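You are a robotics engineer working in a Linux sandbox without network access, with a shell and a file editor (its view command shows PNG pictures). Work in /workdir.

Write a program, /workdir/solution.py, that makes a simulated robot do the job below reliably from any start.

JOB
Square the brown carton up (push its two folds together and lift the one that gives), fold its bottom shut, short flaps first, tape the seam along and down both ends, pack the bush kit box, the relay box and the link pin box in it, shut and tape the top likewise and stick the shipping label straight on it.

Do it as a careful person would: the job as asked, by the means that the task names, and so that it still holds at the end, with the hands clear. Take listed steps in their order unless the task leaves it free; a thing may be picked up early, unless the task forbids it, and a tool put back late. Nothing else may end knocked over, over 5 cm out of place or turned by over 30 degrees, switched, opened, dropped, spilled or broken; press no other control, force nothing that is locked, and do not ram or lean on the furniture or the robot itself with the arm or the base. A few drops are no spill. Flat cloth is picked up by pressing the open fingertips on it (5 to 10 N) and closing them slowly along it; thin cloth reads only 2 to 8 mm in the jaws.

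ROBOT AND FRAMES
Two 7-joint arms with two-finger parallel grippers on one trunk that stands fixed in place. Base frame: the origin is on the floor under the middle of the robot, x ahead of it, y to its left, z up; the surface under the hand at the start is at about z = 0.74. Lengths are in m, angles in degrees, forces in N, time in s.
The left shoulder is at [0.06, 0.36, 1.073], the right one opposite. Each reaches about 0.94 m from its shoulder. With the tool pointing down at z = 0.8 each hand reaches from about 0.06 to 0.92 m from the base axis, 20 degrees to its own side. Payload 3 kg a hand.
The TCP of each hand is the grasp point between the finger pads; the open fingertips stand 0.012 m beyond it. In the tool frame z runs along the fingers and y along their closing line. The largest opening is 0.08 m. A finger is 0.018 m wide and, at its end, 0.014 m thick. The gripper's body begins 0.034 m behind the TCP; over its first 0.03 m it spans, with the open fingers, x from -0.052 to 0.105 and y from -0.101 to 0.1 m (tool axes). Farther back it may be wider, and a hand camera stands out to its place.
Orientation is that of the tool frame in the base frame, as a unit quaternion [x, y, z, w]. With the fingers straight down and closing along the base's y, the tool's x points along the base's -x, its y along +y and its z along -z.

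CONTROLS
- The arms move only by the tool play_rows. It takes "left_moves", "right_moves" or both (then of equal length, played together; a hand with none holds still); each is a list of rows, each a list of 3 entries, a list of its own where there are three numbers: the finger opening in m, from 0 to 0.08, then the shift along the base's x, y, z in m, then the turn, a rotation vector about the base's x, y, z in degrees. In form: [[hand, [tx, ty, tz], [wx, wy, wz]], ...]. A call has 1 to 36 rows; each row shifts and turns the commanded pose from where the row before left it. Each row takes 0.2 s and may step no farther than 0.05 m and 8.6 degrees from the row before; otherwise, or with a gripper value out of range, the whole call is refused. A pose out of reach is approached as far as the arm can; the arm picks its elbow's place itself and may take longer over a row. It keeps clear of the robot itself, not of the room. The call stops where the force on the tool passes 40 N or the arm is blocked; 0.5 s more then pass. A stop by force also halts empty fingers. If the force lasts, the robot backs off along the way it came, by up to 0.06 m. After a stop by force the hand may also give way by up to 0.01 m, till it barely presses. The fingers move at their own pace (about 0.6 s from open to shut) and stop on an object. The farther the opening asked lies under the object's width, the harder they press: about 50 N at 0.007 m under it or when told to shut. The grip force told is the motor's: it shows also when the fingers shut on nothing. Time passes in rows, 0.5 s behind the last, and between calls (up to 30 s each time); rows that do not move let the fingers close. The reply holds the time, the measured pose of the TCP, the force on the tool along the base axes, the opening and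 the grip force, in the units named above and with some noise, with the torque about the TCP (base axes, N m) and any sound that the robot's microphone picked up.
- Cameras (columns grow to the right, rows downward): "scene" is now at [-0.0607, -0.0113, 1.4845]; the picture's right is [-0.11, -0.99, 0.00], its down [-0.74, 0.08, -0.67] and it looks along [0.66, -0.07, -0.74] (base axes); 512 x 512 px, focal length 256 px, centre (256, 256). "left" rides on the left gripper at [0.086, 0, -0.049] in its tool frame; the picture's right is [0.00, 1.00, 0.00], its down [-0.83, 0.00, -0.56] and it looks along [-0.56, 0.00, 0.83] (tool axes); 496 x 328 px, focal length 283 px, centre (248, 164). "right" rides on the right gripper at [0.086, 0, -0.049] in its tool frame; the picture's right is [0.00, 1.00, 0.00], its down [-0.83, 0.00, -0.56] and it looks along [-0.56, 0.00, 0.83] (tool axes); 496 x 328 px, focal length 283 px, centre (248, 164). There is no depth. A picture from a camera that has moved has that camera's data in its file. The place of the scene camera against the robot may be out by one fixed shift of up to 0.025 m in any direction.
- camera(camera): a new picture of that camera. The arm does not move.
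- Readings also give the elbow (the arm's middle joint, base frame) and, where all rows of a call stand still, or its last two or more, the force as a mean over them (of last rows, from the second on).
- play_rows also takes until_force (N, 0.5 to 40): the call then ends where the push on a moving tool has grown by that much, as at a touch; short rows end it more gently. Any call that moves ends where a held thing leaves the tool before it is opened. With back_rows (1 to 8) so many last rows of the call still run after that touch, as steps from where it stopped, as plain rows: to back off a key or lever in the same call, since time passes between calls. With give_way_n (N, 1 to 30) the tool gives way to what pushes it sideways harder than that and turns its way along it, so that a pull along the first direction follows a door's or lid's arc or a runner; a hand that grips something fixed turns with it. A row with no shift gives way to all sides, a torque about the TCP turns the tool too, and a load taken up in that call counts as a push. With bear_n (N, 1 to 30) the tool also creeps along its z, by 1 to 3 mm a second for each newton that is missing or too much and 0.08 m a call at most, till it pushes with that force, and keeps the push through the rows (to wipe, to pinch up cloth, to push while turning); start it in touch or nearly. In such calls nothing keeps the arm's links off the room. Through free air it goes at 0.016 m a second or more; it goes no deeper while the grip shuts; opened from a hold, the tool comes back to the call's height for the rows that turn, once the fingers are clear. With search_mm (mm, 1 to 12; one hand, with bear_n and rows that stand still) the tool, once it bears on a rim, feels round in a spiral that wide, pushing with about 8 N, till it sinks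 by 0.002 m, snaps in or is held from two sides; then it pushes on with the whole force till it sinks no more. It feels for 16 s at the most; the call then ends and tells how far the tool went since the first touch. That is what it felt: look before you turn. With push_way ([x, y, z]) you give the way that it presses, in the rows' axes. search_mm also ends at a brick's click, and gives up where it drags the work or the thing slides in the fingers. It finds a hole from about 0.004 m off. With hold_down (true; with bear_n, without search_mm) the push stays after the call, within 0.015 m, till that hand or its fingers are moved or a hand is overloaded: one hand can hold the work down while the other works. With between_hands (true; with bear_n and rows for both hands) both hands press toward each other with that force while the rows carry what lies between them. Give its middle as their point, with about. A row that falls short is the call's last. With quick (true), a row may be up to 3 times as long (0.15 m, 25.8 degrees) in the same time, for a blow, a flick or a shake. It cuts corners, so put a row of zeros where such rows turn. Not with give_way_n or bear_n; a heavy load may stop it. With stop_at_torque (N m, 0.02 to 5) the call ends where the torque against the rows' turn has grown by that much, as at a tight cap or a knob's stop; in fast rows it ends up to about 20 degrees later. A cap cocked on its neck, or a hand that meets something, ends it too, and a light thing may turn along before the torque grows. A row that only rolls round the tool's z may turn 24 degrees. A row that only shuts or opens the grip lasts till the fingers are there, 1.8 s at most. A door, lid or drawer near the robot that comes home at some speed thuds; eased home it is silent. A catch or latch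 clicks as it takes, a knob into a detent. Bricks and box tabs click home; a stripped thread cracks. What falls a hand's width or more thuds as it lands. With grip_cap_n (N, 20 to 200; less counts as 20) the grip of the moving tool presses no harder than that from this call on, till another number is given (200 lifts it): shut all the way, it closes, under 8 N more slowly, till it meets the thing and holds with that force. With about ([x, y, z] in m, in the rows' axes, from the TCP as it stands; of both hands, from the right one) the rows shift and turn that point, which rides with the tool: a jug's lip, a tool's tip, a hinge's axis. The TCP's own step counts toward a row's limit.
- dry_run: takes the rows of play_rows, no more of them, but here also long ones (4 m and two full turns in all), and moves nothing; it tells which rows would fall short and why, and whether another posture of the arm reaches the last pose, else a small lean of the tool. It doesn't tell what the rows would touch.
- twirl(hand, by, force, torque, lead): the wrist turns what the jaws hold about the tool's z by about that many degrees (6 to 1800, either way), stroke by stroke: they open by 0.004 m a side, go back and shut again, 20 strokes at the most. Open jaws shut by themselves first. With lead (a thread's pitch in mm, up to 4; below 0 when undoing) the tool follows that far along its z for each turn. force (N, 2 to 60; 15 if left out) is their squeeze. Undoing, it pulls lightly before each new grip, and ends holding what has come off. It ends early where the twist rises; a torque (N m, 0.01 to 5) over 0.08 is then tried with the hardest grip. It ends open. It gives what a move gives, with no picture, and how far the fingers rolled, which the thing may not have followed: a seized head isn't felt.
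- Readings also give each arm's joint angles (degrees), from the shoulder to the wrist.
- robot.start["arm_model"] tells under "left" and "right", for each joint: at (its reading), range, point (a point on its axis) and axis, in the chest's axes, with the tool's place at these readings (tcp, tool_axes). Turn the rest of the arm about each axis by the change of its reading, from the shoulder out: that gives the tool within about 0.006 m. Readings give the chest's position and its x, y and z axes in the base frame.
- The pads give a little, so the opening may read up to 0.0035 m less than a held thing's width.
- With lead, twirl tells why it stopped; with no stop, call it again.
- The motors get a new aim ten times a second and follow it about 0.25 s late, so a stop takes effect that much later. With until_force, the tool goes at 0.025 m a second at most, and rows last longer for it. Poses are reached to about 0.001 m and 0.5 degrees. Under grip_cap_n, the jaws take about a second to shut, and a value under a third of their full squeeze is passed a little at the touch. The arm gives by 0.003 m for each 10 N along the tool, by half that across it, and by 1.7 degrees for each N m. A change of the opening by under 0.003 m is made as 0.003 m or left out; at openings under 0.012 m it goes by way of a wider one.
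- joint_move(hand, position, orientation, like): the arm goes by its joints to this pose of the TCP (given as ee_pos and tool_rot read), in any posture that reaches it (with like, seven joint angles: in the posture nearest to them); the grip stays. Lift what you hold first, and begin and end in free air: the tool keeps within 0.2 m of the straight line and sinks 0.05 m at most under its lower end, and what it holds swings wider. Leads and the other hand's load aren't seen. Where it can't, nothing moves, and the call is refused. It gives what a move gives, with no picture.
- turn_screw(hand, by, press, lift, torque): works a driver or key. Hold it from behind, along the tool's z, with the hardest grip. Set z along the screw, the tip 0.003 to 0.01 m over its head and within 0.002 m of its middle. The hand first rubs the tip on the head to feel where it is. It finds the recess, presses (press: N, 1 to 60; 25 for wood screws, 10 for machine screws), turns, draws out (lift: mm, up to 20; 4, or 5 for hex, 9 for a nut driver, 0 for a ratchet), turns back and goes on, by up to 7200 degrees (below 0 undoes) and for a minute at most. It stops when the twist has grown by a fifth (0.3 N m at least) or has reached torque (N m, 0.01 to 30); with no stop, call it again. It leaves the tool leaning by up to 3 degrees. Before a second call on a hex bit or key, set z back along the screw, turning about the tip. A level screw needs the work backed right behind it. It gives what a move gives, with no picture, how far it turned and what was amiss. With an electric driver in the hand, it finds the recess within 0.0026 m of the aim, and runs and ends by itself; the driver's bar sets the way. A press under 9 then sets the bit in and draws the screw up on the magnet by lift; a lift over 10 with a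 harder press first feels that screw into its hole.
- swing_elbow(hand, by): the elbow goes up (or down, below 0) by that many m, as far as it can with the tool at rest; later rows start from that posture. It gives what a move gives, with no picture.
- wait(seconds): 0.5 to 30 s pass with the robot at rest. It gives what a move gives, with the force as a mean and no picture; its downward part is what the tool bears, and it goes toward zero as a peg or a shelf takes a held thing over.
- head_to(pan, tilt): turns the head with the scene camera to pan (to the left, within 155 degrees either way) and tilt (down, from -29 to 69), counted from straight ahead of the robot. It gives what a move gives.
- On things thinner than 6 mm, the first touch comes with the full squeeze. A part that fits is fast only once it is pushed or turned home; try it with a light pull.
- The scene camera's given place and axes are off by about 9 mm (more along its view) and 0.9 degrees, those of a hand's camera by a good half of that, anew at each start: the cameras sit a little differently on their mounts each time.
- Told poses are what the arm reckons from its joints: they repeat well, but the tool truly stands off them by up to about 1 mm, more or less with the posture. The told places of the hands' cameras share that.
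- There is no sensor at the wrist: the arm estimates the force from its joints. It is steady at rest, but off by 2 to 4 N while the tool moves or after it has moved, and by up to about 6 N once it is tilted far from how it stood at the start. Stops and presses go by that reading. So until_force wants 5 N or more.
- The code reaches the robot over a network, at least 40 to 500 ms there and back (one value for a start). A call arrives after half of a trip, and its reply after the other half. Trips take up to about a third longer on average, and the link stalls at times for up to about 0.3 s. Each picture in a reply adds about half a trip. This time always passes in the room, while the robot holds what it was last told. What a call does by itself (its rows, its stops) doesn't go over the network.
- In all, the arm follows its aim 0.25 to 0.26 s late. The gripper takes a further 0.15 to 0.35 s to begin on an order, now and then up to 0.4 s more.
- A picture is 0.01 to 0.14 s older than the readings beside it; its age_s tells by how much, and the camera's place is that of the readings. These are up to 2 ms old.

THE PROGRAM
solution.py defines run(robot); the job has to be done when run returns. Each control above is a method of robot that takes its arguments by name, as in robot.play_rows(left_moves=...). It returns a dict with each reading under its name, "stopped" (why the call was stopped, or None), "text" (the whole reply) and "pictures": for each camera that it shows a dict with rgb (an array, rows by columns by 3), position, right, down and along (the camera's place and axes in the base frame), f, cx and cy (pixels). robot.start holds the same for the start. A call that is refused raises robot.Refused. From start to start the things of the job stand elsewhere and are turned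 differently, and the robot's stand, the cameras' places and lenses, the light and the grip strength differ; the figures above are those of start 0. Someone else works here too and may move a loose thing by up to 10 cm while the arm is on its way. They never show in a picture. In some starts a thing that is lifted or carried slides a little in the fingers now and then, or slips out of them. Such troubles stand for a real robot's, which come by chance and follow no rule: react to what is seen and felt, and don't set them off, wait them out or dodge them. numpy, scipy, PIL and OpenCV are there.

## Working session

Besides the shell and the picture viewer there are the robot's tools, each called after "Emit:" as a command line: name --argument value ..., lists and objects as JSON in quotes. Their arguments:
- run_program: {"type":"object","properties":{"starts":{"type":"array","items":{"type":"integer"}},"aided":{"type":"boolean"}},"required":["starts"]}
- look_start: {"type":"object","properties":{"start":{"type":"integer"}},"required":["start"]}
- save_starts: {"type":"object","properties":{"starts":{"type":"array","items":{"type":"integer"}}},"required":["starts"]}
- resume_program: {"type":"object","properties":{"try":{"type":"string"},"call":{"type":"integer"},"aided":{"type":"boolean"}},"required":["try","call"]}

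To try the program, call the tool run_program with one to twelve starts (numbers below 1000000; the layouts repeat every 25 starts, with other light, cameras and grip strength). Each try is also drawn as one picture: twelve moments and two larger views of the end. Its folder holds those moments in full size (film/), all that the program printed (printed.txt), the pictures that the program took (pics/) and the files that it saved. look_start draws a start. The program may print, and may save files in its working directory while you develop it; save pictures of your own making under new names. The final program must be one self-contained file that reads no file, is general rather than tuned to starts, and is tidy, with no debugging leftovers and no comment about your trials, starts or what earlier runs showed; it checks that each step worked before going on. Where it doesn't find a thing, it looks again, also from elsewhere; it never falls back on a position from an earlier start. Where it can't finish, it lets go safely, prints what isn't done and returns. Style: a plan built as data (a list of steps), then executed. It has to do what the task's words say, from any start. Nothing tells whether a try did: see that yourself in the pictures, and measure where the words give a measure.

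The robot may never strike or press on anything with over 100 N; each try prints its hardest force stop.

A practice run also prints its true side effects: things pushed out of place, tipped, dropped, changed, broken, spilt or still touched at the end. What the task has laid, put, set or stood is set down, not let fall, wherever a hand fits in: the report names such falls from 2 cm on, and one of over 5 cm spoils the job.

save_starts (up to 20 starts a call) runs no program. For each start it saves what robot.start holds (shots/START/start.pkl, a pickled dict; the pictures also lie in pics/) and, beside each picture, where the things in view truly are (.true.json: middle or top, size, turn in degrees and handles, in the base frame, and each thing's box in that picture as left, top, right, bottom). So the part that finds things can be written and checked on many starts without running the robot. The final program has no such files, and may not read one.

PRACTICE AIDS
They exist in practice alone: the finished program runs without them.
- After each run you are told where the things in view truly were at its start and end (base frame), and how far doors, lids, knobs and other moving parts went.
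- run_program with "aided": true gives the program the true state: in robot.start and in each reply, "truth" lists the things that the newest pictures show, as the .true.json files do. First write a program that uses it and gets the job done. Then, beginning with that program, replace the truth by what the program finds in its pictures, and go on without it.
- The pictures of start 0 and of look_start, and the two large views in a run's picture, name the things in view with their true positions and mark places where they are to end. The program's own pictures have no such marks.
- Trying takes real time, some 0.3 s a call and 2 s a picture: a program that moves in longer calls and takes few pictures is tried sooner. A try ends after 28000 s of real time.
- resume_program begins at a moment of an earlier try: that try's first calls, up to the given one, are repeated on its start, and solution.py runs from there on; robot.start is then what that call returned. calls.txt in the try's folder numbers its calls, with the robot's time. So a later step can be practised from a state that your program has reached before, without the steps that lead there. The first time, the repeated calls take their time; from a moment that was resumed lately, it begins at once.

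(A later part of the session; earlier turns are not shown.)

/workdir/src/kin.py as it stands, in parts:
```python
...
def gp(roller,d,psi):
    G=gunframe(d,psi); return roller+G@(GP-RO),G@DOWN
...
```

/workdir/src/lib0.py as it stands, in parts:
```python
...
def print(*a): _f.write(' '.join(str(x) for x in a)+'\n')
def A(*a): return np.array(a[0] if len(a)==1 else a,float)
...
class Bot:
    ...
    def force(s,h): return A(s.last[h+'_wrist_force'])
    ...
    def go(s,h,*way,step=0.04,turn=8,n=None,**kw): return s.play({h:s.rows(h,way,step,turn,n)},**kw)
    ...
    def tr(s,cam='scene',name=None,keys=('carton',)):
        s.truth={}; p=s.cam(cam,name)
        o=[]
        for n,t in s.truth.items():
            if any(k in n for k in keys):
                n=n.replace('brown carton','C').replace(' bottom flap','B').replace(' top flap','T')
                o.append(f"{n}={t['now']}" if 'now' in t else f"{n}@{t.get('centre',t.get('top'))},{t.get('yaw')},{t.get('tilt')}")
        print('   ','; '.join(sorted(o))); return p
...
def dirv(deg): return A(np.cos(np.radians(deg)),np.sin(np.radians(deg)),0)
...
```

```bash
cd /workdir; cat src/ex10.py; echo ------; cat src/ex17.py; echo ------; cat src/ex18.py
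```

```text
u=A(np.cos(np.radians(-97)),np.sin(np.radians(-97)),0); a=np.cross(Z,u)
c=A(0.715,0.066,0.743); K=c+0.11*u-0.008*a
RL0=frame(-Z,np.cross(-Z,-u)); RR0=frame(-Z,np.cross(-Z,u))
def level(th): t=np.radians(th); return np.degrees(np.arctan2(0.15*np.sin(t),0.22+0.15*np.cos(t)))
def poses(th,ph,F,tl,tr,k,off=0):
    t,p=np.radians(th),np.radians(ph); f=-np.cos(p)*u+np.sin(p)*Z; r=np.cos(t-p)*u+np.sin(t-p)*Z
    Lf=K+0.22*f+off*r; Rf=K+(0.15-off)*r
    dg=unit(Rf-Lf); RL=rot(a,-tl)@RL0; RR=rot(a,tr)@RR0
    return (Lf+RL@A(0.009*k,0,-0.0105*k-0.014*(1-k))+dg*F/1700,RL),(Rf+RR@A(0.009*k,0,-0.0052*k-0.014*(1-k))-dg*F/1700,RR)
def run(robot):
    b=Bot(robot)
    b.note(robot.head_to(pan=0,tilt=42))
    l,r=poses(2,0,-15,0,0,1)
    b.both([(l[0]+Z*0.1,l[1],0.04),l],[(r[0]+Z*0.1,r[1],0.04),r]); b.show('down')
    def st(tag): print(tag,*[f"{h} F {b.force(h)@u:.1f} {b.force(h)[2]:.1f} e {(b.pose(h)[0]-b.cmd[h][0])@u*1000:.1f} {(b.pose(h)[0]-b.cmd[h][0])[2]*1000:.1f};" for h in('left','right')],b.last['left_joint angles'],b.last['right_joint angles'])
    def to(th,ph,F,tl,tr,k=1,off=0,n=4,look=False):
        l,r=poses(th,ph,F,tl,tr,k,off); b.both([l],[r],n=n); st('th %d'%th)
        if look: b.tr(name='s%d'%th,keys=('left wall',))
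    to(2,0,28,0,0,n=8); to(6,0,28,0,0); to(12,0,20,0,0); to(25,0,12,0,0); to(40,6,9,3,3); to(55,16,8,8,10)
    to(70,27,7,12,16); to(90,34,7,20,22); to(105,39,7,32,32,look=True); to(120,42,7,48,48,0.7,0.002); to(135,43,8,65,65,0.3,0.004,look=True)
    to(135,43,12,80,80,0,0.006,look=True)
    mid=(b.cmd['left'][0]+b.cmd['right'][0])/2; L,R=b.cmd['left'],b.cmd['right']
    def carry(Q,to,n=None):
        b.both([(to+Q@(L[0]-mid),Q@L[1])],[(to+Q@(R[0]-mid),Q@R[1])],n=n,turn=6); st('carry')
    top=mid+Z*0.06
    carry(np.eye(3),top)
    L=(L[0],rot(a,-10)@L[1]); R=(R[0],rot(a,10)@R[1])
    carry(rot(-u,45),top+A(0.03,0,0)); b.tr(name='r45',keys=('left wall','brown carton@'))
    carry(rot(-u,90),top+A(0.06,0,0)); b.tr(name='r90')
    carry(rot(-u,90),A(top[0]+0.06,top[1],0.74+0.125+0.008+0.002)); b.tr(name='d')
    for k in range(4):
        b.both([(b.cmd['left'][0]-0.025*u,None)],[(b.cmd['right'][0]+0.025*u,None)],step=0.01); st('rel'); b.tr(name='e%d'%k,keys=('left wall',))
    b.both([(b.cmd['left'][0]+0.2*Z,None)],[(b.cmd['right'][0]+0.2*Z,None)]); b.tr(name='end')
------
def run(robot):
    b=Bot(robot)
    u=dirv(-86); v=np.cross(Z,u); C=A(0.692,0.0445,0.9175)
    K=('bottom flap','left wall','front top','back top')
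    def hand(s,k,a,bb,depth,tilt=15):
        # a,bb: (lateral,height) of the two finger centres from the long flap's hinge
        e=u*s; m=v*k; H=C-e*0.11-m*0.0755+e*depth
        Pa=H+m*a[0]+Z*a[1]; Pb=H+m*bb[0]+Z*bb[1]; L=np.linalg.norm(Pb-Pa); y=(Pb-Pa)/L
        up=np.cross(y,e); up*=np.sign(up[2]+1e-9*(up@m)); t=np.radians(tilt)
        z=e*np.cos(t)-up*np.sin(t); x=(up*np.cos(t)+e*np.sin(t))*(-k)
        return (Pa+Pb)/2-z*0.006,np.column_stack([x,np.cross(z,x),z]),float(np.clip(L-0.014,0,0.08))
    def to(tag,k,a,bb,depth,look=True,tilt=15,**kw):
        b.both([hand(1,k,a,bb,depth,tilt)],[hand(-1,k,a,bb,depth,tilt)],**{'step':0.008,'turn':4,**kw}); status(b,tag)
        if look: b.tr(name=tag+'_%d'%k,keys=K)
    def B(g,r=0.058): g=np.radians(g); return A(r*np.sin(g)-0.011*np.cos(g),r*np.cos(g)+0.011*np.sin(g))
    D=A(-0.081,0.047); dp=0.024; k=1
    a=A(0.058,0.13); to('up',k,a,a+D,-0.06,False,step=0.04,turn=8)
    a=A(0.058,0.055); to('pre',k,a,a+D,-0.025,False,step=0.03); b.ramp=True
    for h,dd in((0.05,0.012),(0.032,dp),(0.005,dp)):
        a=A(0.058,h); to('s%d'%(h*1000),k,a,a+D,dd,h<0.01)
    for g in(0,20,40,55,65): to('g%d'%g,k,a,B(g),dp,g>10,turn=2)
    to('rel',k,a,B(40),dp,False,turn=2);to('rel',k,a,B(15),dp,False,turn=2)
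    a=A(0.058,0.022); to('lift',k,a,B(15),dp)
    to('out',k,a,B(15),-0.05,step=0.02); b.ramp=False
    b.both([(b.cmd['left'][0]+Z*0.15,None)],[(b.cmd['right'][0]+Z*0.15,None)]); b.tr()
    C=A(b.truth['brown carton inside']['top']); C[2]=0.916
    R=frame(-Z,np.cross(-Z,-u))
    b.both([(C+v*0.0765+Z*0.13,R,0.04)],[(A(0.55,-0.3,1.1),DOWN)])
    b.go('left',(C+v*0.0765+Z*0.055,None)); b.go('left',(None,None,0.0)); b.show('pinch')
    C2=A(0.70,0.06,0.916); way=[]
    for f in np.linspace(0,1,10)[1:]:
        Q=rot(Z,-69*f); way.append((C+(C2-C)*f+Q@v*0.0765+Z*0.056,Q@R))
    b.go('left',*way); status(b,'turned',1); b.go('left',(None,None,0.04)); b.go('left',(b.cmd['left'][0]+Z*0.07,None),(A(0.6,0.25,1.1),None)); b.tr(name='t')
    d=dirv(25); n=dirv(115); be=np.radians(55)
    def pose(s,ang,r):
        m=-n*s
        z=m*np.sin(be)-Z*np.cos(be); x=-m*np.cos(be)-Z*np.sin(be); R=np.column_stack([x,np.cross(z,x),z])
        t=np.radians(ang); e=m*np.sin(t)+Z*np.cos(t); o=-m*np.cos(t)+Z*np.sin(t)
        tip=C2+Z*0.002-m*0.076+e*r+o*0.002
        return tip-z*0.012+x*0.009*np.clip((35-ang)/10,-1,1),R,0.08
    l,r=pose(1,-15,0.06),pose(-1,-15,0.06)
    b.both([(l[0]+Z*0.10+n*0.06,l[1],0.08)],[(r[0]+Z*0.10-n*0.06,r[1],0.08)]);b.both([l],[r]); status(b,'pre',1)
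    def to(a1,a2,r,look=True):
        b.both([pose(1,a1,r)],[pose(-1,a2,r)],step=0.01); status(b,'a%d'%a1)
        if look: b.tr(name='a%d'%a1,keys=K)
    for a1,a2,r in((28,0,0.06),(42,25,0.06),(55,50,0.055),(72,72,0.05),(92,92,0.05)): to(a1,a2,r)
------
def run(robot):
    b=Bot(robot)
    u=dirv(-86); v=np.cross(Z,u); C=A(0.692,0.0445,0.9175)
    K=('bottom flap','left wall','front top','back top')
    C=A(0.7065,0.0455,0.916); u=dirv(-85.4); v=np.cross(Z,u)
    R=frame(-Z,np.cross(-Z,-u))
    b.both([(C+v*0.0765+Z*0.13,R,0.04)],[(A(0.55,-0.3,1.1),DOWN)])
    b.go('left',(C+v*0.0765+Z*0.055,None)); b.go('left',(None,None,0.0)); b.show('pinch')
    C2=A(0.70,0.06,0.916); way=[]
    for f in np.linspace(0,1,10)[1:]:
        Q=rot(Z,-69*f); way.append((C+(C2-C)*f+Q@v*0.0765+Z*0.056,Q@R))
    b.go('left',*way); status(b,'turned',1); b.go('left',(None,None,0.04)); b.go('left',(b.cmd['left'][0]+Z*0.07,None),(A(0.6,0.25,1.1),None)); b.tr(name='t')
    d=dirv(25); n=dirv(115); be=np.radians(55)
    def pose(s,ang,r):
        m=-n*s
        z=m*np.sin(be)-Z*np.cos(be); x=-m*np.cos(be)-Z*np.sin(be); R=np.column_stack([x,np.cross(z,x),z])
        t=np.radians(ang); e=m*np.sin(t)+Z*np.cos(t); o=-m*np.cos(t)+Z*np.sin(t)
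        tip=C2+Z*0.002-m*0.076+e*r+o*0.002
        return tip-z*0.012+x*0.009*np.clip((35-ang)/10,-1,1),R,0.08
    l,r=pose(1,-15,0.06),pose(-1,-15,0.06)
    b.both([(l[0]+Z*0.10+n*0.06,l[1],0.08)],[(r[0]+Z*0.10-n*0.06,r[1],0.08)]);b.both([l],[r]); status(b,'pre',1)
    def to(a1,a2,r,look=True):
        b.both([pose(1,a1,r)],[pose(-1,a2,r)],step=0.01); status(b,'a%d'%a1)
        if look: b.tr(name='a%d'%a1,keys=K)
    for a1,a2,r in((28,0,0.06),(42,25,0.06),(55,50,0.055),(72,72,0.05),(92,92,0.05)): to(a1,a2,r)
```

```bash
cd /workdir; cat src/ex23.py; echo ------; cat src/ex24.py; echo ------; cat src/ex25.py; cat tools/M; ls runs 2>/dev/null | tail -3
```

```text
def run(robot):
    b=Bot(robot); K={h:Kin(robot.start,h) for h in('left','right')}
    C=A(0.699,0.067,0.9185); d=dirv(25); n=dirv(115); KB=('back bottom','front bottom','tape','inside')
    R=tool(25,15); tip=C+d*0.035
    jmove(b,'right',tip+Z*0.10-R[:,2]*0.012,R,[11,46,35,69,-32,59,-157]); status(b,'r',1)
    b.go('right',(tip+Z*0.06-R[:,2]*0.012,R,0.08))
    b.ramp=True
    for h,g in((0.03,0.08),(0.015,0.06),(0.005,0.04),(-0.002,0.03)):
        b.go('right',(tip+Z*h-R[:,2]*0.012,R,g),step=0.005); status(b,'h%g'%h); b.tr(name='h%d'%(h*1000),keys=KB)
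    def to(tag,s,h,psi,look=False,**kw):
        b.go('left',gp(C+d*s+Z*h,d,psi),**{'step':0.005,'turn':3,**kw})
        print(tag,'s%.3f h%.3f psi%d'%(s,h,psi),'Fl d%.1f z%.1f Tn%.2f; Fr d%.1f z%.1f'%(b.force('left')@d,b.force('left')[2],A(b.last['left_ft_torque'])@n,b.force('right')@d,b.force('right')[2]),np.round(b.last['left_joint angles']).astype(int).tolist())
        if look: b.tr(name=tag,keys=KB)
    p2,R2=gp(C-d*0.16+Z*0.05,d,-10); b.go('left',(p2+n*0.15,R2)); status(b,'a',1)
    to('pre',-0.15,-0.055,-10,step=0.04); to('pre',-0.135,-0.055,-10,True); to('in',-0.120,-0.055,-10,True); to('up',-0.120,-0.004,-10)
    for a in (30,60,90):
        t=np.radians(a); to('c%d'%a,-0.113-0.010*np.cos(t),0.0115*np.sin(t),-10)
    to('t1',-0.09,0.010,-10); to('t2',-0.075,0.010,-10,True)
    b.go('right',(b.cmd['right'][0]+Z*0.02,None),step=0.005); b.tr(name='lift',keys=KB)
    b.go('right',(b.cmd['right'][0]+Z*0.03-n*0.2,None)); 
    to('t3',-0.03,0.010,0); to('t4',0.03,0.010,15); to('t5',0.08,0.010,35,True)
    R=tool(105,45); tip=C-n*0.045-d*0.02
    jmove(b,'right',tip+Z*0.1-n*0.1-R[:,2]*0.012,R,[41,44,-23,83,70,66,66])
    b.go('right',(tip+Z*0.03-R[:,2]*0.012,R,0.06)); b.go('right',(tip+Z*0.001-R[:,2]*0.012,R,0.06),step=0.01); status(b,'hold',1)
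    to('t6',0.113,0.010,48,True)
    for a in (30,60,90):
        t=np.radians(a); to('c%d'%a,0.113+0.009*np.sin(t),0.010*np.cos(t),48)
    for h in (0.015,0.03,0.05): to('w%d'%(h*1000),0.113+0.007,-h,48,True)
------
def run(robot):
    b=Bot(robot); K={h:Kin(robot.start,h) for h in('left','right')}
    C=A(0.699,0.067,0.9185); d=dirv(25); n=dirv(115); KB=('back bottom','front bottom','tape','inside')
    def hp(yaw,t,h,g):
        R=tool(25+yaw,t,-1); return C+d*0.05+Z*h-R[:,2]*0.012-R[:,0]*0.009,R,g
    p,R,g=hp(0,20,0.075,0.08); jmove(b,'right',p,R,[0,55,48,72,-45,50,25]); status(b,'r',1); b.go('right',(None,None,0.08)); b.ramp=True
    for a in((0,20,0.03,0.08),(0,20,0.015,0.06),(0,20,0.005,0.04),(0,20,-0.002,0.025),(30,25,-0.002,0.025),(55,28,-0.002,0.04),(76,30,-0.002,0.06),(76,45,-0.003,0.06),(72,45,-0.003,0.054)):
        b.go('right',hp(*a),step=0.005,turn=5); status(b,str(a)); b.tr(name='a%d'%a[0],keys=KB+('left wall',))
    status(b,'held',1)
    def to(tag,s,h,psi,look=False,**kw):
        b.go('left',gp(C+d*s+Z*h,d,psi),**{'step':0.005,'turn':3,**kw})
        print(tag,'s%.3f h%.3f psi%d'%(s,h,psi),'Fl d%.1f z%.1f Tn%.2f; Fr d%.1f z%.1f'%(b.force('left')@d,b.force('left')[2],A(b.last['left_ft_torque'])@n,b.force('right')@d,b.force('right')[2]),np.round(b.last['left_joint angles']).astype(int).tolist())
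        if look: b.tr(name=tag,keys=KB)
    p2,R2=gp(C-d*0.16+Z*0.05,d,-10); b.go('left',(p2+n*0.15,R2)); status(b,'a',1)
    to('pre',-0.15,-0.055,-15,step=0.04); to('pre',-0.135,-0.055,-15,True); to('in',-0.120,-0.055,-15,True); to('up',-0.120,-0.004,-15)
    for a in (30,60,90):
        t=np.radians(a); to('c%d'%a,-0.113-0.010*np.cos(t),0.0115*np.sin(t),-15)
    to('t1',-0.09,0.010,-15); to('t2',-0.085,0.010,-15,True)
    b.go('right',(b.cmd['right'][0]+Z*0.02,None),step=0.005); b.tr(name='lift',keys=KB)
    b.go('right',(b.cmd['right'][0]+Z*0.01-n*0.10,tool(105,45,-1)))
    to('t3',-0.03,0.010,0); to('t4',0.03,0.010,15); to('t5',0.08,0.010,35,True)
    R=tool(105,45,-1); tip=C-n*0.045-d*0.02
    b.go('right',(tip+Z*0.03-R[:,2]*0.012,R,0.06)); b.go('right',(tip+Z*0.001-R[:,2]*0.012,R,0.06),step=0.01); status(b,'hold',1)
    to('t6',0.113,0.010,48,True)
    for a in (30,60,90):
        t=np.radians(a); to('c%d'%a,0.113+0.009*np.sin(t),0.010*np.cos(t),48)
    for h in (0.015,0.03,0.05): to('w%d'%(h*1000),0.113+0.007,-h,48,True)
------
def run(robot):
    b=Bot(robot); K={h:Kin(robot.start,h) for h in('left','right')}
    C=A(0.699,0.067,0.9185); d=dirv(25); n=dirv(115); KB=('back bottom','front bottom','tape','inside')
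    def to(tag,s,h,psi,look=False,**kw):
        b.go('left',gp(C+d*s+Z*h,d,psi),**{'step':0.005,'turn':3,**kw})
        print(tag,'s%.3f h%.3f psi%d'%(s,h,psi),'Fl d%.1f z%.1f Tn%.2f; Fr d%.1f z%.1f'%(b.force('left')@d,b.force('left')[2],A(b.last['left_ft_torque'])@n,b.force('right')@d,b.force('right')[2]),np.round(b.last['left_joint angles']).astype(int).tolist())
        if look: b.tr(name=tag,keys=KB)
    b.cmd['left']=gp(C-d*0.120-Z*0.004,d,-15); b.grip['right']=0.054
    for s,h in((-0.116,0.006),(-0.112,0.013),(-0.108,0.020),(-0.100,0.020),(-0.099,0.016),(-0.099,0.013)): to('c',s,h,-15)
    to('t2',-0.085,0.012,-15,True)
    b.go('right',(b.cmd['right'][0]+Z*0.02,None),step=0.005)
    b.go('right',(b.cmd['right'][0]+Z*0.01-n*0.10,tool(105,45,-1)))
    to('t3',-0.03,0.012,0); to('t4',0.03,0.012,15); to('t5',0.08,0.012,35,True)
    R=tool(105,45,-1); tip=C-n*0.045-d*0.02-R[:,0]*0.009
    b.go('right',(tip+Z*0.03-R[:,2]*0.012,R,0.06)); b.go('right',(tip-Z*0.004-R[:,2]*0.012,R,0.06),step=0.01); status(b,'hold',1)
    to('t6',0.110,0.012,48,True)
    for s,h in((0.117,0.009),(0.121,0.003),(0.121,-0.005)): to('c',s,h,48)
    for h in (0.015,0.03,0.05): to('w%d'%(h*1000),0.121,-h,48,True)
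#!/bin/bash
W=400 /workdir/tools/L ${1:-80} | sed 's/; red tape.*//' | awk '/^SOUND/{printf "(%s) ",$0; next}1' | sed "s/SOUND \['heard: //g; s/'\]//g"; d=$(ls -d /workdir/runs/*/ | tail -1); tail -1 $d/calls.txt
036_start0
037_start0
038_start0
```

View /workdir/view/a.png

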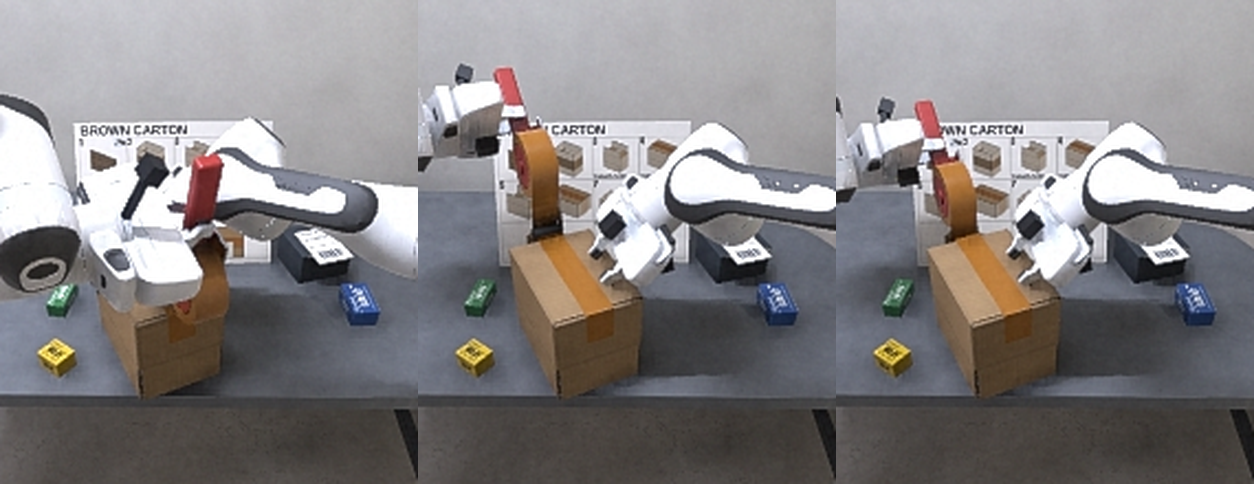

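```bash
cd /workdir; ls shots/0 shots/0/pics; python3 -c "
import json,glob
for f in sorted(glob.glob('shots/0/pics/*.true.json')):
    j=json.load(open(f)); print(f)
    for t in (j if isinstance(j,list) else j['things']): print('  ',json.dumps(t)[:400])
" | head -60; tools/M 30; ls runs/038_start0 runs/038_start0/pics | head -40
```

```text
shots/0:
pics
start.pkl

shots/0/pics:
000_left.json
000_left.png
000_left.true.json
000_right.json
000_right.png
000_right.true.json
000_scene.json
000_scene.png
000_scene.true.json
shots/0/pics/000_left.true.json
   {"name": "bush kit box", "centre": [0.807, -0.333, 0.758], "size": [0.09, 0.052, 0.036], "yaw": 5.0, "tilt": 0, "foot_top_z": [0.74, 0.776]}
   {"name": "brown carton inside", "top": [0.671, 0.071, 0.818], "size": [0.208, 0.138], "yaw": -97.0}
   {"name": "relay box", "centre": [0.65, 0.245, 0.758], "size": [0.05, 0.044, 0.036], "yaw": -128.0, "tilt": 0, "foot_top_z": [0.74, 0.776], "box": [241, 91, 290, 145]}
   {"name": "link pin box", "centre": [0.824, 0.265, 0.755], "size": [0.085, 0.036, 0.03], "yaw": -10.0, "tilt": 0, "foot_top_z": [0.74, 0.77], "box": [259, 183, 292, 233]}
   {"name": "shipping label", "centre": [0.933, -0.275, 0.815], "size": [0.076, 0.114, 0.0], "yaw": -71.0, "tilt": 0, "foot_top_z": [0.814, 0.816], "box": [0, 283, 15, 297]}
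   {"name": "brown carton back bottom flap", "centre": [0.609, -0.072, 0.751], "handles": [[0.575, -0.104, 0.751]], "moves": "turns", "axis": [-0.12, -0.99, 0.0], "pivot": [0.647, -0.077, 0.751], "now": 0.0, "shut_open": [90.0, 0.0], "box": [0, 60, 114, 125]}
   {"name": "brown carton back wall", "centre": [0.697, -0.083, 0.751], "moves": "turns", "axis": [-0.99, 0.12, 0.0], "pivot": [0.684, -0.192, 0.749], "now": 178.0, "shut_open": [90.0, 0.0], "box": [0, 115, 126, 181]}
   {"name": "brown carton left bottom flap", "centre": [0.635, 0.111, 0.748], "handles": [[0.603, 0.091, 0.749]], "moves": "turns", "axis": [-0.12, -0.99, 0.03], "pivot": [0.673, 0.106, 0.748], "now": 0.0, "shut_open": [90.0, 0.0], "box": [109, 74, 222, 135]}
   {"name": "brown carton back top flap", "centre": [0.785, -0.094, 0.751], "handles": [[0.815, -0.097, 0.751]], "moves": "turns", "axis": [0.12, 0.99, 0.0], "pivot": [0.747, -0.089, 0.751], "now": 0.0, "shut_open": [90.0, 0.0], "box": [0, 171, 130, 214]}
   {"name": "brown carton front bottom flap", "centre": [0.627, 0.076, 0.742], "handles": [[0.602, 0.115, 0.742]], "moves": "turns", "axis": [0.12, 0.99, 0.0], "pivot": [0.665, 0.072, 0.742], "now": 0.0, "shut_open": [90.0, 0.0], "box": [55, 63, 222, 128]}
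   {"name": "brown carton left wall", "centre": [0.719, 0.101, 0.748], "moves": "turns", "axis": [-0.99, 0.12, 0.0], "pivot": [0.71, 0.026, 0.749], "now": 2.0, "shut_open": [90.0, 0.0], "box": [116, 126, 222, 185]}
   {"name": "brown carton left top flap", "centre": [0.804, 0.09, 0.748], "handles": [[0.833, 0.087, 0.748]], "moves": "turns", "axis": [0.12, 0.99, -0.03], "pivot": [0.766, 0.095, 0.748], "now": 0.0, "shut_open": [90.0, 0.0], "box": [127, 179, 216, 217]}
   {"name": "brown carton front top flap", "centre": [0.803, 0.055, 0.742], "handles": [[0.833, 0.052, 0.742]], "moves": "turns", "axis": [-0.12, -0.99, 0.0], "pivot": [0.765, 0.06, 0.742], "now": 0.0, "shut_open": [90.0, 0.0], "box": [124, 179, 216, 216]}
   {"name": "label feeder", "centre": [0.958, -0.266, 0.777], "size": [0.12, 0.118, 0.075], "yaw": -71.0, "tilt": 0, "foot_top_z": [0.74, 0.815], "box": [0, 233, 55, 306]}
   {"name": "red tape gun", "centre": [0.818, 0.395, 0.769], "size": [0.307, 0.125, 0.058], "yaw": -4.0, "tilt": 0, "foot_top_z": [0.74, 0.798], "handles": [[0.724, 0.383, 0.769]], "box": [300, 126, 390, 278]}
shots/0/pics/000_right.true.json
   {"name": "bush kit box", "centre": [0.807, -0.333, 0.758], "size": [0.09, 0.052, 0.036], "yaw": 5.0, "tilt": 0, "foot_top_z": [0.74, 0.776], "box": [138, 147, 191, 209]}
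   {"name": "brown carton inside", "top": [0.671, 0.071, 0.818], "size": [0.208, 0.138], "yaw": -97.0}
   {"name": "relay box", "centre": [0.65, 0.245, 0.758], "size": [0.05, 0.044, 0.036], "yaw": -128.0, "tilt": 0, "foot_top_z": [0.74, 0.776]}
   {"name": "link pin box", "centre": [0.824, 0.265, 0.755], "size": [0.085, 0.036, 0.03], "yaw": -10.0, "tilt": 0, "foot_top_z": [0.74, 0.77]}
   {"name": "shipping label", "centre": [0.933, -0.275, 0.815], "size": [0.076, 0.114, 0.0], "yaw": -71.0, "tilt": 0, "foot_top_z": [0.814, 0.816], "box": [171, 234, 242, 286]}
   {"name": "brown carton back bottom flap", "centre": [0.609, -0.072, 0.751], "handles": [[0.575, -0.104, 0.751]], "moves": "turns", "axis": [-0.12, -0.99, 0.0], "pivot": [0.647, -0.077, 0.751], "now": 0.0, "shut_open": [90.0, 0.0], "box": [270, 0, 475, 81]}
   {"name": "brown carton back wall", "centre": [0.697, -0.083, 0.751], "moves": "turns", "axis": [-0.99, 0.12, 0.0], "pivot": [0.684, -0.192, 0.749], "now": 178.0, "shut_open": [90.0, 0.0], "box": [255, 59, 442, 151]}
   {"name": "brown carton left bottom flap", "centre": [0.635, 0.111, 0.748], "handles": [[0.603, 0.091, 0.749]], "moves": "turns", "axis": [-0.12, -0.99, 0.03], "pivot": [0.673, 0.106, 0.748], "now": 0.0, "shut_open": [90.0, 0.0], "box": [442, 18, 496, 91]}
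   {"name": "brown carton back top flap", "centre": [0.785, -0.094, 0.751], "handles": [[0.815, -0.097, 0.751]], "moves": "turns", "axis": [0.12, 0.99, 0.0], "pivot": [0.747, -0.089, 0.751], "now": 0.0, "shut_open": [90.0, 0.0], "box": [251, 135, 404, 190]}
   {"name": "brown carton front bottom flap", "centre": [0.627, 0.076, 0.742], "handles": [[0.602, 0.115, 0.742]], "moves": "turns", "axis": [0.12, 0.99, 0.0], "pivot": [0.665, 0.072, 0.742], "now": 0.0, "shut_open": [90.0, 0.0], "box": [413, 4, 496, 80]}
   {"name": "brown carton left wall", "centre": [0.719, 0.101, 0.748], "moves": "turns", "axis": [-0.99, 0.12, 0.0], "pivot": [0.71, 0.026, 0.749], "now": 2.0, "shut_open": [90.0, 0.0], "box": [408, 84, 496, 156]}
   {"name": "brown carton left top flap", "centre": [0.804, 0.09, 0.748], "handles": [[0.833, 0.087, 0.748]], "moves": "turns", "axis": [0.12, 0.99, -0.03], "pivot": [0.766, 0.095, 0.748], "now": 0.0, "shut_open": [90.0, 0.0], "box": [388, 148, 496, 194]}
   {"name": "brown carton front top flap", "centre": [0.803, 0.055, 0.742], "handles": [[0.833, 0.052, 0.742]], "moves": "turns", "axis": [-0.12, -0.99, 0.0], "pivot": [0.765, 0.06, 0.742], "now": 0.0, "shut_open": [90.0, 0.0], "box": [386, 149, 469, 195]}
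   {"name": "label feeder", "centre": [0.958, -0.266, 0.777], "size": [0.12, 0.118, 0.075], "yaw": -71.0, "tilt": 0, "foot_top_z": [0.74, 0.815], "box": [169, 211, 259, 295]}
   {"name": "red tape gun", "centre": [0.818, 0.395, 0.769], "size": [0.307, 0.125, 0.058], "yaw": -4.0, "tilt": 0, "foot_top_z": [0.74, 0.798], "handles": [[0.724, 0.383, 0.769]]}
shots/0/pics/000_scene.true.json
   {"name": "bush kit box", "centre": [0.807, -0.333, 0.758], "size": [0.09, 0.052, 0.036], "yaw": 5.0, "tilt": 0, "foot_top_z": [0.74, 0.776], "box": [299, 203, 318, 224]}
   {"name": "brown carton inside", "top": [0.671, 0.071, 0.818], "size": [0.208, 0.138], "yaw": -97.0}
   {"name": "relay box", "centre": [0.65, 0.245, 0.758], "size": [0.05, 0.044, 0.036], "yaw": -128.0, "tilt": 0, "foot_top_z": [0.74, 0.776], "box": [162, 239, 182, 257]}
   {"name": "link pin box", "centre": [0.824, 0.265, 0.755], "size": [0.085, 0.036, 0.03], "yaw": -10.0, "tilt": 0, "foot_top_z": [0.74, 0.77], "box": [164, 211, 179, 229]}
   {"name": "shipping label", "centre": [0.933, -0.275, 0.815], "size": [0.076, 0.114, 0.0], "yaw": -71.0, "tilt": 0, "foot_top_z": [0.814, 0.816], "box": [278, 179, 305, 196]}
   {"name": "brown carton back bottom flap", "centre": [0.609, -0.072, 0.751], "handles": [[0.575, -0.104, 0.751]], "moves": "turns", "axis": [-0.12, -0.99, 0.0], "pivot": [0.647, -0.077, 0.751], "now": 0.0, "shut_open": [90.0, 0.0], "box": [226, 244, 283, 259]}
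   {"name": "brown carton back wall", "centre": [0.697, -0.083, 0.751], "moves": "turns", "axis": [-0.99, 0.12, 0.0], "pivot": [0.684, -0.192, 0.749], "now": 178.0, "shut_open": [90.0, 0.0], "box": [227, 226, 283, 245]}
   {"name": "brown carton left bottom flap", "centre": [0.635, 0.111, 0.748], "handles": [[0.603, 0.091, 0.749]], "moves": "turns", "axis": [-0.12, -0.99, 0.03], "pivot": [0.673, 0.106, 0.748], "now": 0.0, "shut_open": [90.0, 0.0], "box": [187, 243, 226, 258]}
   {"name": "brown carton back top flap", "centre": [0.785, -0.094, 0.751], "handles": [[0.815, -0.097, 0.751]], "moves": "turns", "axis": [0.12, 0.99, 0.0], "pivot": [0.747, -0.089, 0.751], "now": 0.0, "shut_open": [90.0, 0.0], "box": [230, 215, 280, 227]}
   {"name": "brown carton front bottom flap", "centre": [0.627, 0.076, 0.742], "handles": [[0.602, 0.115, 0.742]], "moves": "turns", "axis": [0.12, 0.99, 0.0], "pivot": [0.665, 0.072, 0.742], "now": 0.0, "shut_open": [90.0, 0.0], "box": [187, 245, 243, 260]}
   {"name": "brown carton left wall", "centre": [0.719, 0.101, 0.748], "moves": "turns", "axis": [-0.99, 0.12, 0.0], "pivot": [0.71, 0.026, 0.749], "now": 2.0, "shut_open": [90.0, 0.0], "box": [190, 227, 229, 244]}
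   {"name": "brown carton left top flap", "centre": [0.804, 0.09, 0.748], "handles": [[0.833, 0.087, 0.748]], "moves": "turns", "axis": [0.12, 0.99, -0.03], "pivot": [0.766, 0.095, 0.748], "now": 0.0, "shut_open": [90.0, 0.0], "box": [195, 216, 230, 227]}
   {"name": "brown carton front top flap", "centre": [0.803, 0.055, 0.742], "handles": [[0.833, 0.052, 0.742]], "moves": "turns", "axis": [-0.12, -0.99, 0.0], "pivot": [0.765, 0.06, 0.742], "now": 0.0, "shut_open": [90.0, 0.0]}
   {"name": "label feeder", "centre": [0.958, -0.266, 0.777], "size": [0.12, 0.118, 0.075], "yaw": -71.0, "tilt": 0, "foot_top_z": [0.74, 0.815], "box": [271, 176, 305, 206]}
   {"name": "red tape gun", "centre": [0.818, 0.395, 0.769], "size": [0.307, 0.125, 0.058], "yaw": -4.0, "tilt": 0, "foot_top_z": [0.74, 0.798], "handles": [[0.724, 0.383, 0.769]], "box": [125, 194, 163, 249]}
/workdir/runs/038_start0/
c s-0.112 h0.013 psi-15 Fl d-3.2 z-4.2 Tn0.32; Fr d1.1 z5.3 [12, -6, 20, 138, 135, 53, 18]
c s-0.108 h0.020 psi-15 Fl d0.1 z-7.7 Tn0.09; Fr d0.4 z5.7 [12, -6, 19, 138, 135, 52, 19]
c s-0.100 h0.020 psi-15 Fl d-0.5 z-6.6 Tn0.09; Fr d0.2 z5.9 [11, -5, 19, 137, 134, 53, 19]
c s-0.099 h0.016 psi-15 Fl d0.4 z-5.7 Tn0.13; Fr d0.1 z5.9 [11, -5, 19, 137, 134, 53, 19]
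c s-0.099 h0.013 psi-15 Fl d0.5 z-2.2 Tn-0.08; Fr d0.6 z5.6 [11, -4, 19, 137, 134, 53, 18]
(rip) t2 s-0.085 h0.012 psi-15 Fl d-1.0 z-0.2 Tn-0.41; Fr d1.1 z5.4 [10, -3, 18, 136, 132, 54, 18]
    C backB=90.1; C frontB=90.1
(rip, rip, rip) t3 s-0.030 h0.012 psi0 Fl d-1.2 z2.7 Tn-0.19; Fr d-1.4 z-2.8 [6, 7, 14, 122, 120, 56, 41]
(rip, rip, rip) t4 s0.030 h0.012 psi15 Fl d-1.3 z3.9 Tn0.23; Fr d-1.8 z-2.0 [2, 20, 10, 104, 110, 58, 64]
(rip, rip, rip) t5 s0.080 h0.012 psi35 Fl d-1.2 z-1.3 Tn0.33; Fr d-2.4 z-2.3 [0, 40, 8, 78, 100, 61, 94]
    C backB=90.1; C frontB=90.0; C inside@[0.699, 0.065, 0.911],-155.0,None
hold l F[-1, 3, -2] e[3, 1, 2] q[0, 40, 8, 78, 100, 61, 94]; r F[-6, 0, 13] e[0, -1, 4] q[-26, 76, 74, 83, -31, 54, -71];
(rip) t6 s0.110 h0.012 psi48 Fl d1.0 z-3.0 Tn0.06; Fr d-5.4 z13.9 [0, 58, 6, 52, 95, 63, 116]
    C backB=90.1; C frontB=90.0; C inside@[0.699, 0.065, 0.911],-155.0,None
c s0.117 h0.009 psi48 Fl d-0.5 z-6.3 Tn-0.26; Fr d-5.8 z13.6 [0, 60, 6, 49, 94, 63, 117]
c s0.121 h0.003 psi48 Fl d1.2 z-3.4 Tn-0.34; Fr d-5.8 z13.5 [0, 61, 6, 47, 94, 63, 118]
(rip) c s0.121 h-0.005 psi48 Fl d4.1 z-5.8 Tn-0.77; Fr d-5.8 z13.5 [0, 62, 6, 46, 94, 63, 117]
w15 s0.121 h-0.015 psi48 Fl d3.4 z-5.6 Tn-0.84; Fr d-5.6 z13.4 [0, 63, 6, 46, 94, 63, 116]
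    C backB=90.1; C frontB=90.0; C inside@[0.699, 0.065, 0.911],-155.0,None
w30 s0.121 h-0.030 psi48 Fl d1.4 z-6.1 Tn-0.70; Fr d-5.8 z13.5 [0, 65, 6, 45, 94, 63, 115]
    C backB=90.1; C frontB=90.0; C inside@[0.699, 0.065, 0.911],-155.0,None
(rip) w50 s0.121 h-0.050 psi48 Fl d3.0 z-6.0 Tn-0.88; Fr d-5.9 z13.5 [0, 66, 7, 45, 95, 63, 114]
    C backB=90.1; C frontB=90.0; C inside@[0.699, 0.065, 0.911],-155.0,None
139 191.0 s camera
runs/038_start0:
calls.txt
film
film.png
log.txt
pics
printed.txt
solution.py
t2.png
t5.png
t6.png
w15.png
w30.png
w50.png

runs/038_start0/pics:
153_scene.json
153_scene.png
161_scene.json
161_scene.png
165_scene.json
165_scene.png
170_scene.json
170_scene.png
172_scene.json
172_scene.png
174_scene.json
174_scene.png
```

```bash
cd /workdir; cat tools/crop.py; python3 - <<'E'
import json,glob
for s in range(25):
    j=json.load(open(f'shots/{s}/pics/000_left.true.json'))
    for t in (j if isinstance(j,list) else j['things']):
        if 'gun' in t['name']: print(s,t['centre'],t['yaw'],t.get('box'))
E
grep -l gun runs/*/solution.py | head; ls runs/02[0-9]*/*.png | grep -v film | tr '\n' ' ' | cut -c1-2500
```

```text
import sys
from PIL import Image
# crop.py out cols scale l t r b files...
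out,cols,sc=sys.argv[1],int(sys.argv[2]),float(sys.argv[3]); box=tuple(map(int,sys.argv[4:8]))
ims=[Image.open(f).convert('RGB').crop(box) for f in sys.argv[8:]]
ims=[i.resize((int(i.width*sc),int(i.height*sc)),Image.LANCZOS) for i in ims]
W=max(i.width for i in ims);H=max(i.height for i in ims)
m=Image.new('RGB',(W*cols,H*((len(ims)+cols-1)//cols)))
for k,i in enumerate(ims): m.paste(i,((k%cols)*W,(k//cols)*H))
m.save(out)
0 [0.818, 0.395, 0.769] -4.0 [300, 126, 390, 278]
3 [0.777, 0.301, 0.769] 13.0 [265, 143, 349, 303]
5 [0.76, 0.341, 0.769] 11.0 [287, 56, 384, 275]
6 [0.8, 0.335, 0.769] -4.0 [287, 74, 413, 300]
7 [0.842, 0.358, 0.769] -10.0 [261, 170, 346, 307]
8 [0.709, 0.283, 0.769] 10.0 [311, 0, 413, 206]
10 [0.717, 0.443, 0.769] 4.0 [334, 112, 433, 284]
11 [0.742, 0.353, 0.769] -4.0 [301, 84, 402, 264]
12 [0.815, 0.367, 0.769] -1.0 [255, 125, 340, 290]
14 [0.801, 0.457, 0.769] -8.0 [317, 109, 443, 286]
15 [0.831, 0.428, 0.769] 4.0 [270, 121, 353, 287]
17 [0.729, 0.367, 0.769] -3.0 [226, 75, 331, 297]
18 [0.769, 0.461, 0.769] -5.0 [282, 97, 388, 284]
21 [0.744, 0.269, 0.769] 10.0 [261, 74, 364, 300]
22 [0.73, 0.364, 0.769] 13.0 [293, 82, 377, 265]
24 [0.739, 0.46, 0.769] 2.0 [312, 49, 420, 257]
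runs/003_start0/solution.py
runs/008_start0/solution.py
runs/009_start0/solution.py
runs/010_start0/solution.py
runs/011_start0/solution.py
runs/012_start0/solution.py
runs/013_start0/solution.py
runs/014_start0/solution.py
runs/015_start0/solution.py
runs/016_start0/solution.py
runs/020_start0/h0.png runs/020_start0/h1.png runs/020_start0/h2.png runs/020_start0/h3.png runs/021_start0/a10.png runs/021_start0/a105.png runs/021_start0/a110.png runs/021_start0/a120.png runs/021_start0/a135.png runs/021_start0/a20.png runs/021_start0/a40.png runs/021_start0/a45.png runs/021_start0/a60.png runs/021_start0/a70.png runs/021_start0/a80.png runs/021_start0/a90.png runs/021_start0/end.png runs/022_start0/a10.png runs/022_start0/a20.png runs/022_start0/a25.png runs/022_start0/a45.png runs/022_start0/a60.png runs/022_start0/a70.png runs/022_start0/a90.png runs/022_start0/a95.png runs/022_start0/t.png runs/023_start0/a15.png runs/023_start0/a30.png runs/023_start0/a42.png runs/023_start0/a50.png runs/023_start0/a52.png runs/023_start0/a54.png runs/023_start0/a75.png runs/023_start0/a92.png runs/023_start0/h.png runs/024_start0/g0_-1.png runs/024_start0/g0_1.png runs/024_start0/g20_-1.png runs/024_start0/g20_1.png runs/024_start0/g38_-1.png runs/024_start0/g38_1.png runs/024_start0/g50_-1.png runs/024_start0/g50_1.png runs/024_start0/g70_-1.png runs/024_start0/g70_1.png runs/024_start0/g92_-1.png runs/024_start0/g92_1.png runs/024_start0/out_-1.png runs/024_start0/out_1.png runs/024_start0/s32_1.png runs/024_start0/s50_1.png runs/024_start0/s6_1.png runs/024_start0/s_-1.png runs/025_start0/g40_-1.png runs/025_start0/g40_1.png runs/025_start0/g58_-1.png runs/025_start0/g58_1.png runs/025_start0/h65_-1.png runs/025_start0/h65_1.png runs/025_start0/h92_-1.png runs/025_start0/h92_1.png runs/025_start0/lift_-1.png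 runs/025_start0/lift_1.png runs/025_start0/out_-1.png runs/025_start0/out_1.png runs/025_start0/s4_1.png runs/025_start0/s_-1.png runs/025_start0/seat_-1.png runs/025_start0/seat_1.png runs/026_start0/g20_1.png runs/026_start0/g40_1.png runs/026_start0/g55_1.png runs/026_start0/g65_1.png runs/026_start0/lift_1.png runs/026_start0/out_1.png runs/026_start0/s5_1.png runs/027_start0/a28.png runs/027_start0/a42.png runs/027_start0/a55.png runs/027_start0/a72.png runs/027_start0/a92.png runs/027_start0/t.png runs/028_start0/h2.png runs/028_start0/h25.png runs/028_start0/h45.png runs/028_start0/h8.png runs/028_start0/rel.png runs/029_start0/in.png runs/029_start0/near.png runs/029_start0/up0.png runs/029_start0/up1.png runs/029_start0/up2.png 
```

```bash
cd /workdir; python3 tools/crop.py view/a.png 2 3 270 60 430 310 shots/6/pics/000_left.png shots/21/pics/000_left.png
cat > src/ex26.py <<'E'
def run(robot):
    b=Bot(robot)
    C=A(0.699,0.067,0.9185); d=dirv(25); n=dirv(115); KB=('back bottom','front bottom','tape','inside')
    def to(tag,s,h,psi,look=False,**kw):
        b.go('left',gp(C+d*s+Z*h,d,psi),**{'step':0.005,'turn':2,**kw})
        print(tag,'s%.3f h%.3f psi%d'%(s,h,psi),'Fl d%.1f z%.1f Tn%.2f; Fr d%.1f z%.1f'%(b.force('left')@d,b.force('left')[2],A(b.last['left_ft_torque'])@n,b.force('right')@d,b.force('right')[2]),np.round(b.last['left_joint angles']).astype(int).tolist())
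        if look: b.tr(name=tag,keys=KB)
    b.cmd['left']=gp(C+d*0.121-Z*0.05,d,48); b.grip['right']=0.06
    to('w',0.121,-0.058,48)
    for psi in (44,41,38,35,32,29,26): to('p%d'%psi,0.121+max(0,40-psi)*0.0004,-0.058,psi)
    to('o',0.14,-0.058,26,True); to('o2',0.16,-0.05,26,True); to('o3',0.16,0.03,26,True)
E
cat src/lib0.py src/kin.py src/ex26.py > solution.py
```

```text
(no output)
```

View /workdir/view/a.png

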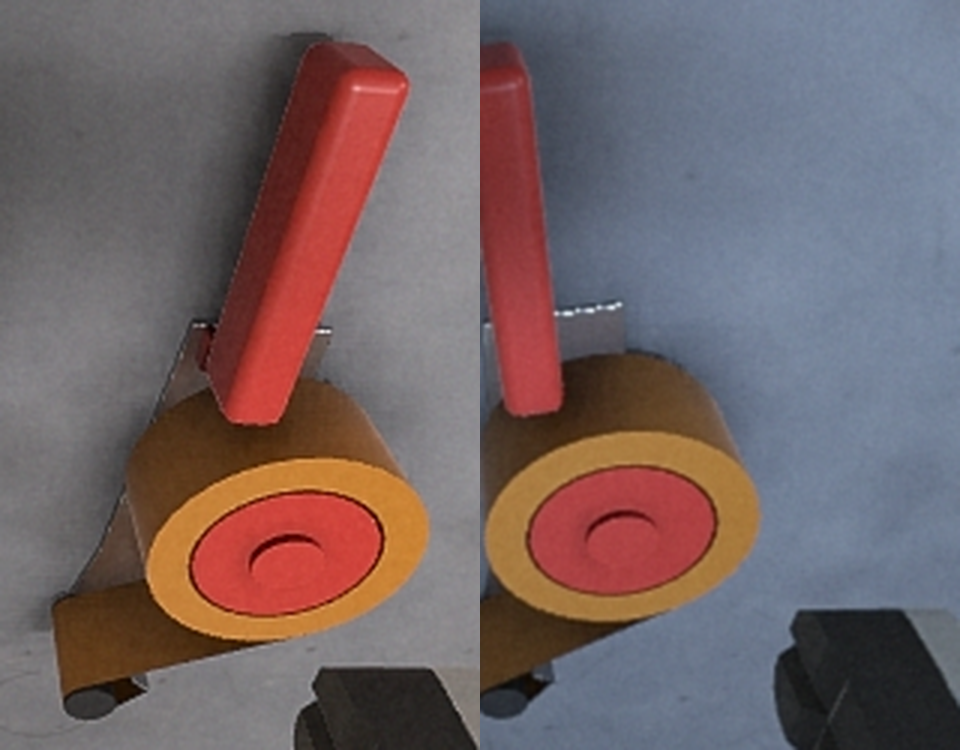

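Emit:
resume_program --try "038_start0" --call 139 --aided true

```text
start 0: the program ran to its end; ended at 208 s after 14 calls; force stops 0; side effects: parcel back bottom is still touched; parcel gun is still touched; picture: runs/039_start0/film.png
truly, at the start (base frame, m): bush kit box middle [0.807, -0.333, 0.758], turned 5.0 degrees; brown carton inside top [0.671, 0.071, 0.818], turned -97.0 degrees; relay box middle [0.65, 0.245, 0.758], turned -128.0 degrees; link pin box middle [0.824, 0.265, 0.755], turned -10.0 degrees; shipping label middle [0.933, -0.275, 0.815], turned -71.0 degrees; brown carton back bottom flap middle [0.609, -0.072, 0.751], turned to 0.0 degrees (shut 90.0, open 0.0); brown carton back wall middle [0.697, -0.083, 0.751], turned to 178.0 degrees (shut 90.0, open 0.0); brown carton left bottom flap middle [0.635, 0.111, 0.748], turned to 0.0 degrees (shut 90.0, open 0.0); brown carton back top flap middle [0.785, -0.094, 0.751], turned to 0.0 degrees (shut 90.0, open 0.0); brown carton front bottom flap middle [0.627, 0.076, 0.742], turned to 0.0 degrees (shut 90.0, open 0.0); brown carton left wall middle [0.719, 0.101, 0.748], turned to 2.0 degrees (shut 90.0, open 0.0); brown carton left top flap middle [0.804, 0.09, 0.748], turned to 0.0 degrees (shut 90.0, open 0.0); brown carton front top flap middle [0.803, 0.055, 0.742], turned to 0.0 degrees (shut 90.0, open 0.0); label feeder middle [0.958, -0.266, 0.777], turned -71.0 degrees; red tape gun middle [0.818, 0.395, 0.769], turned -4.0 degrees
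truly, at the end (base frame, m): brown carton middle [0.667, 0.135, 0.866], turned -155.0 degrees; bush kit box middle [0.807, -0.333, 0.758], turned 5.0 degrees; brown carton inside top [0.699, 0.065, 0.911], turned -155.0 degrees; relay box middle [0.65, 0.245, 0.758], turned -128.0 degrees; link pin box middle [0.824, 0.265, 0.755], turned -10.0 degrees; shipping label middle [0.933, -0.275, 0.815], turned -71.0 degrees; brown carton back bottom flap middle [0.718, 0.031, 0.917], turned to 90.1 degrees (shut 90.0, open 0.0); brown carton right bottom flap middle [0.633, 0.035, 0.913], turned to 89.8 degrees (shut 90.0, open 0.0); brown carton back wall middle [0.734, -0.003, 0.866], turned to 89.1 degrees (shut 90.0, open 0.0); brown carton front bottom flap middle [0.683, 0.1, 0.917], turned to 90.0 degrees (shut 90.0, open 0.0); red tape gun middle [0.863, 0.142, 1.096], turned -156.0 degrees; brown carton right wall middle [0.599, 0.019, 0.866], turned to 90.9 degrees (shut 90.0, open 0.0); brown carton right top flap middle [0.599, 0.019, 0.782], turned to 0.0 degrees (shut 90.0, open 0.0); brown carton front top flap middle [0.667, 0.134, 0.778], turned to 0.9 degrees (shut 90.0, open 0.0); carton leaflet middle [1.053, 0.04, 0.873], turned -87.0 degrees; label feeder middle [0.958, -0.266, 0.777], turned -71.0 degrees
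truly, parts that move: brown carton back bottom flap turns from 90 (shut) to 0 (open) degrees: 0 at the start, 0 to 90.1 on the way, 90.1 at the end; brown carton back wall turns from 90 (shut) to 0 (open) degrees: 178 at the start, 89 to 178 on the way, 89.1 at the end; brown carton left bottom flap turns from 90 (shut) to 0 (open) degrees: 0 at the start, 0 to 89.8 on the way, 89.8 at the end; brown carton back top flap turns from 90 (shut) to 0 (open) degrees: 0 at the start, 0 to 0 on the way, 0 at the end; brown carton front bottom flap turns from 90 (shut) to 0 (open) degrees: 0 at the start, 0 to 90.1 on the way, 90 at the end; brown carton left wall turns from 90 (shut) to 0 (open) degrees: 2 at the start, 2 to 91 on the way, 90.9 at the end; brown carton left top flap turns from 90 (shut) to 0 (open) degrees: 0 at the start, 0 to 0 on the way, -0 at the end; brown carton front top flap turns from 90 (shut) to 0 (open) degrees: 0 at the start, 0 to 1.1 on the way, 0.9 at the end
```

```bash
cd /workdir; tools/M 30; python3 tools/crop.py view/a.png 3 3 170 110 300 280 runs/039_start0/{o,o2,o3}.png
```

```text
/workdir/runs/039_start0/
w s0.121 h-0.058 psi48 Fl d2.7 z-5.6 Tn-0.78; Fr d-5.7 z13.4 [0, 67, 7, 44, 94, 63, 114]
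p44 s0.121 h-0.058 psi44 Fl d3.1 z-8.7 Tn-0.79; Fr d-5.2 z13.2 [-1, 62, 8, 52, 96, 63, 107]
(snap) p41 s0.121 h-0.058 psi41 Fl d4.1 z-7.5 Tn-0.67; Fr d-6.4 z14.0 [-1, 59, 8, 57, 96, 62, 102]
p38 s0.122 h-0.058 psi38 Fl d5.9 z-7.0 Tn-0.89; Fr d-6.3 z14.1 [-2, 56, 9, 61, 97, 62, 97]
p35 s0.123 h-0.058 psi35 Fl d7.1 z-3.8 Tn-0.62; Fr d-6.1 z13.7 [-2, 54, 9, 64, 98, 61, 93]
p32 s0.124 h-0.058 psi32 Fl d7.4 z-4.8 Tn-0.78; Fr d-5.7 z13.6 [-2, 52, 10, 67, 98, 61, 89]
p29 s0.125 h-0.058 psi29 Fl d9.6 z-1.7 Tn-0.84; Fr d-5.7 z13.4 [-2, 49, 10, 70, 99, 61, 85]
p26 s0.127 h-0.058 psi26 Fl d10.9 z-0.4 Tn-0.96; Fr d-6.1 z13.7 [-2, 47, 10, 73, 100, 61, 80]
o s0.140 h-0.058 psi26 Fl d-0.3 z-7.4 Tn-0.13; Fr d-5.6 z13.5 [-2, 50, 10, 69, 98, 61, 84]
    C backB=90.1; C frontB=90.0; C inside@[0.699, 0.065, 0.911],-155.0,None
o2 s0.160 h-0.050 psi26 Fl d-0.6 z-6.8 Tn-0.21; Fr d-5.4 z13.3 [-2, 54, 9, 61, 96, 62, 88]
    C backB=90.1; C frontB=90.0; C inside@[0.699, 0.065, 0.911],-155.0,None
o3 s0.160 h0.030 psi26 Fl d-0.5 z-7.7 Tn-0.25; Fr d-5.3 z13.4 [0, 49, 6, 60, 95, 61, 96]
    C backB=90.1; C frontB=90.0; C inside@[0.699, 0.065, 0.911],-155.0,None
153 207.6 s camera
```

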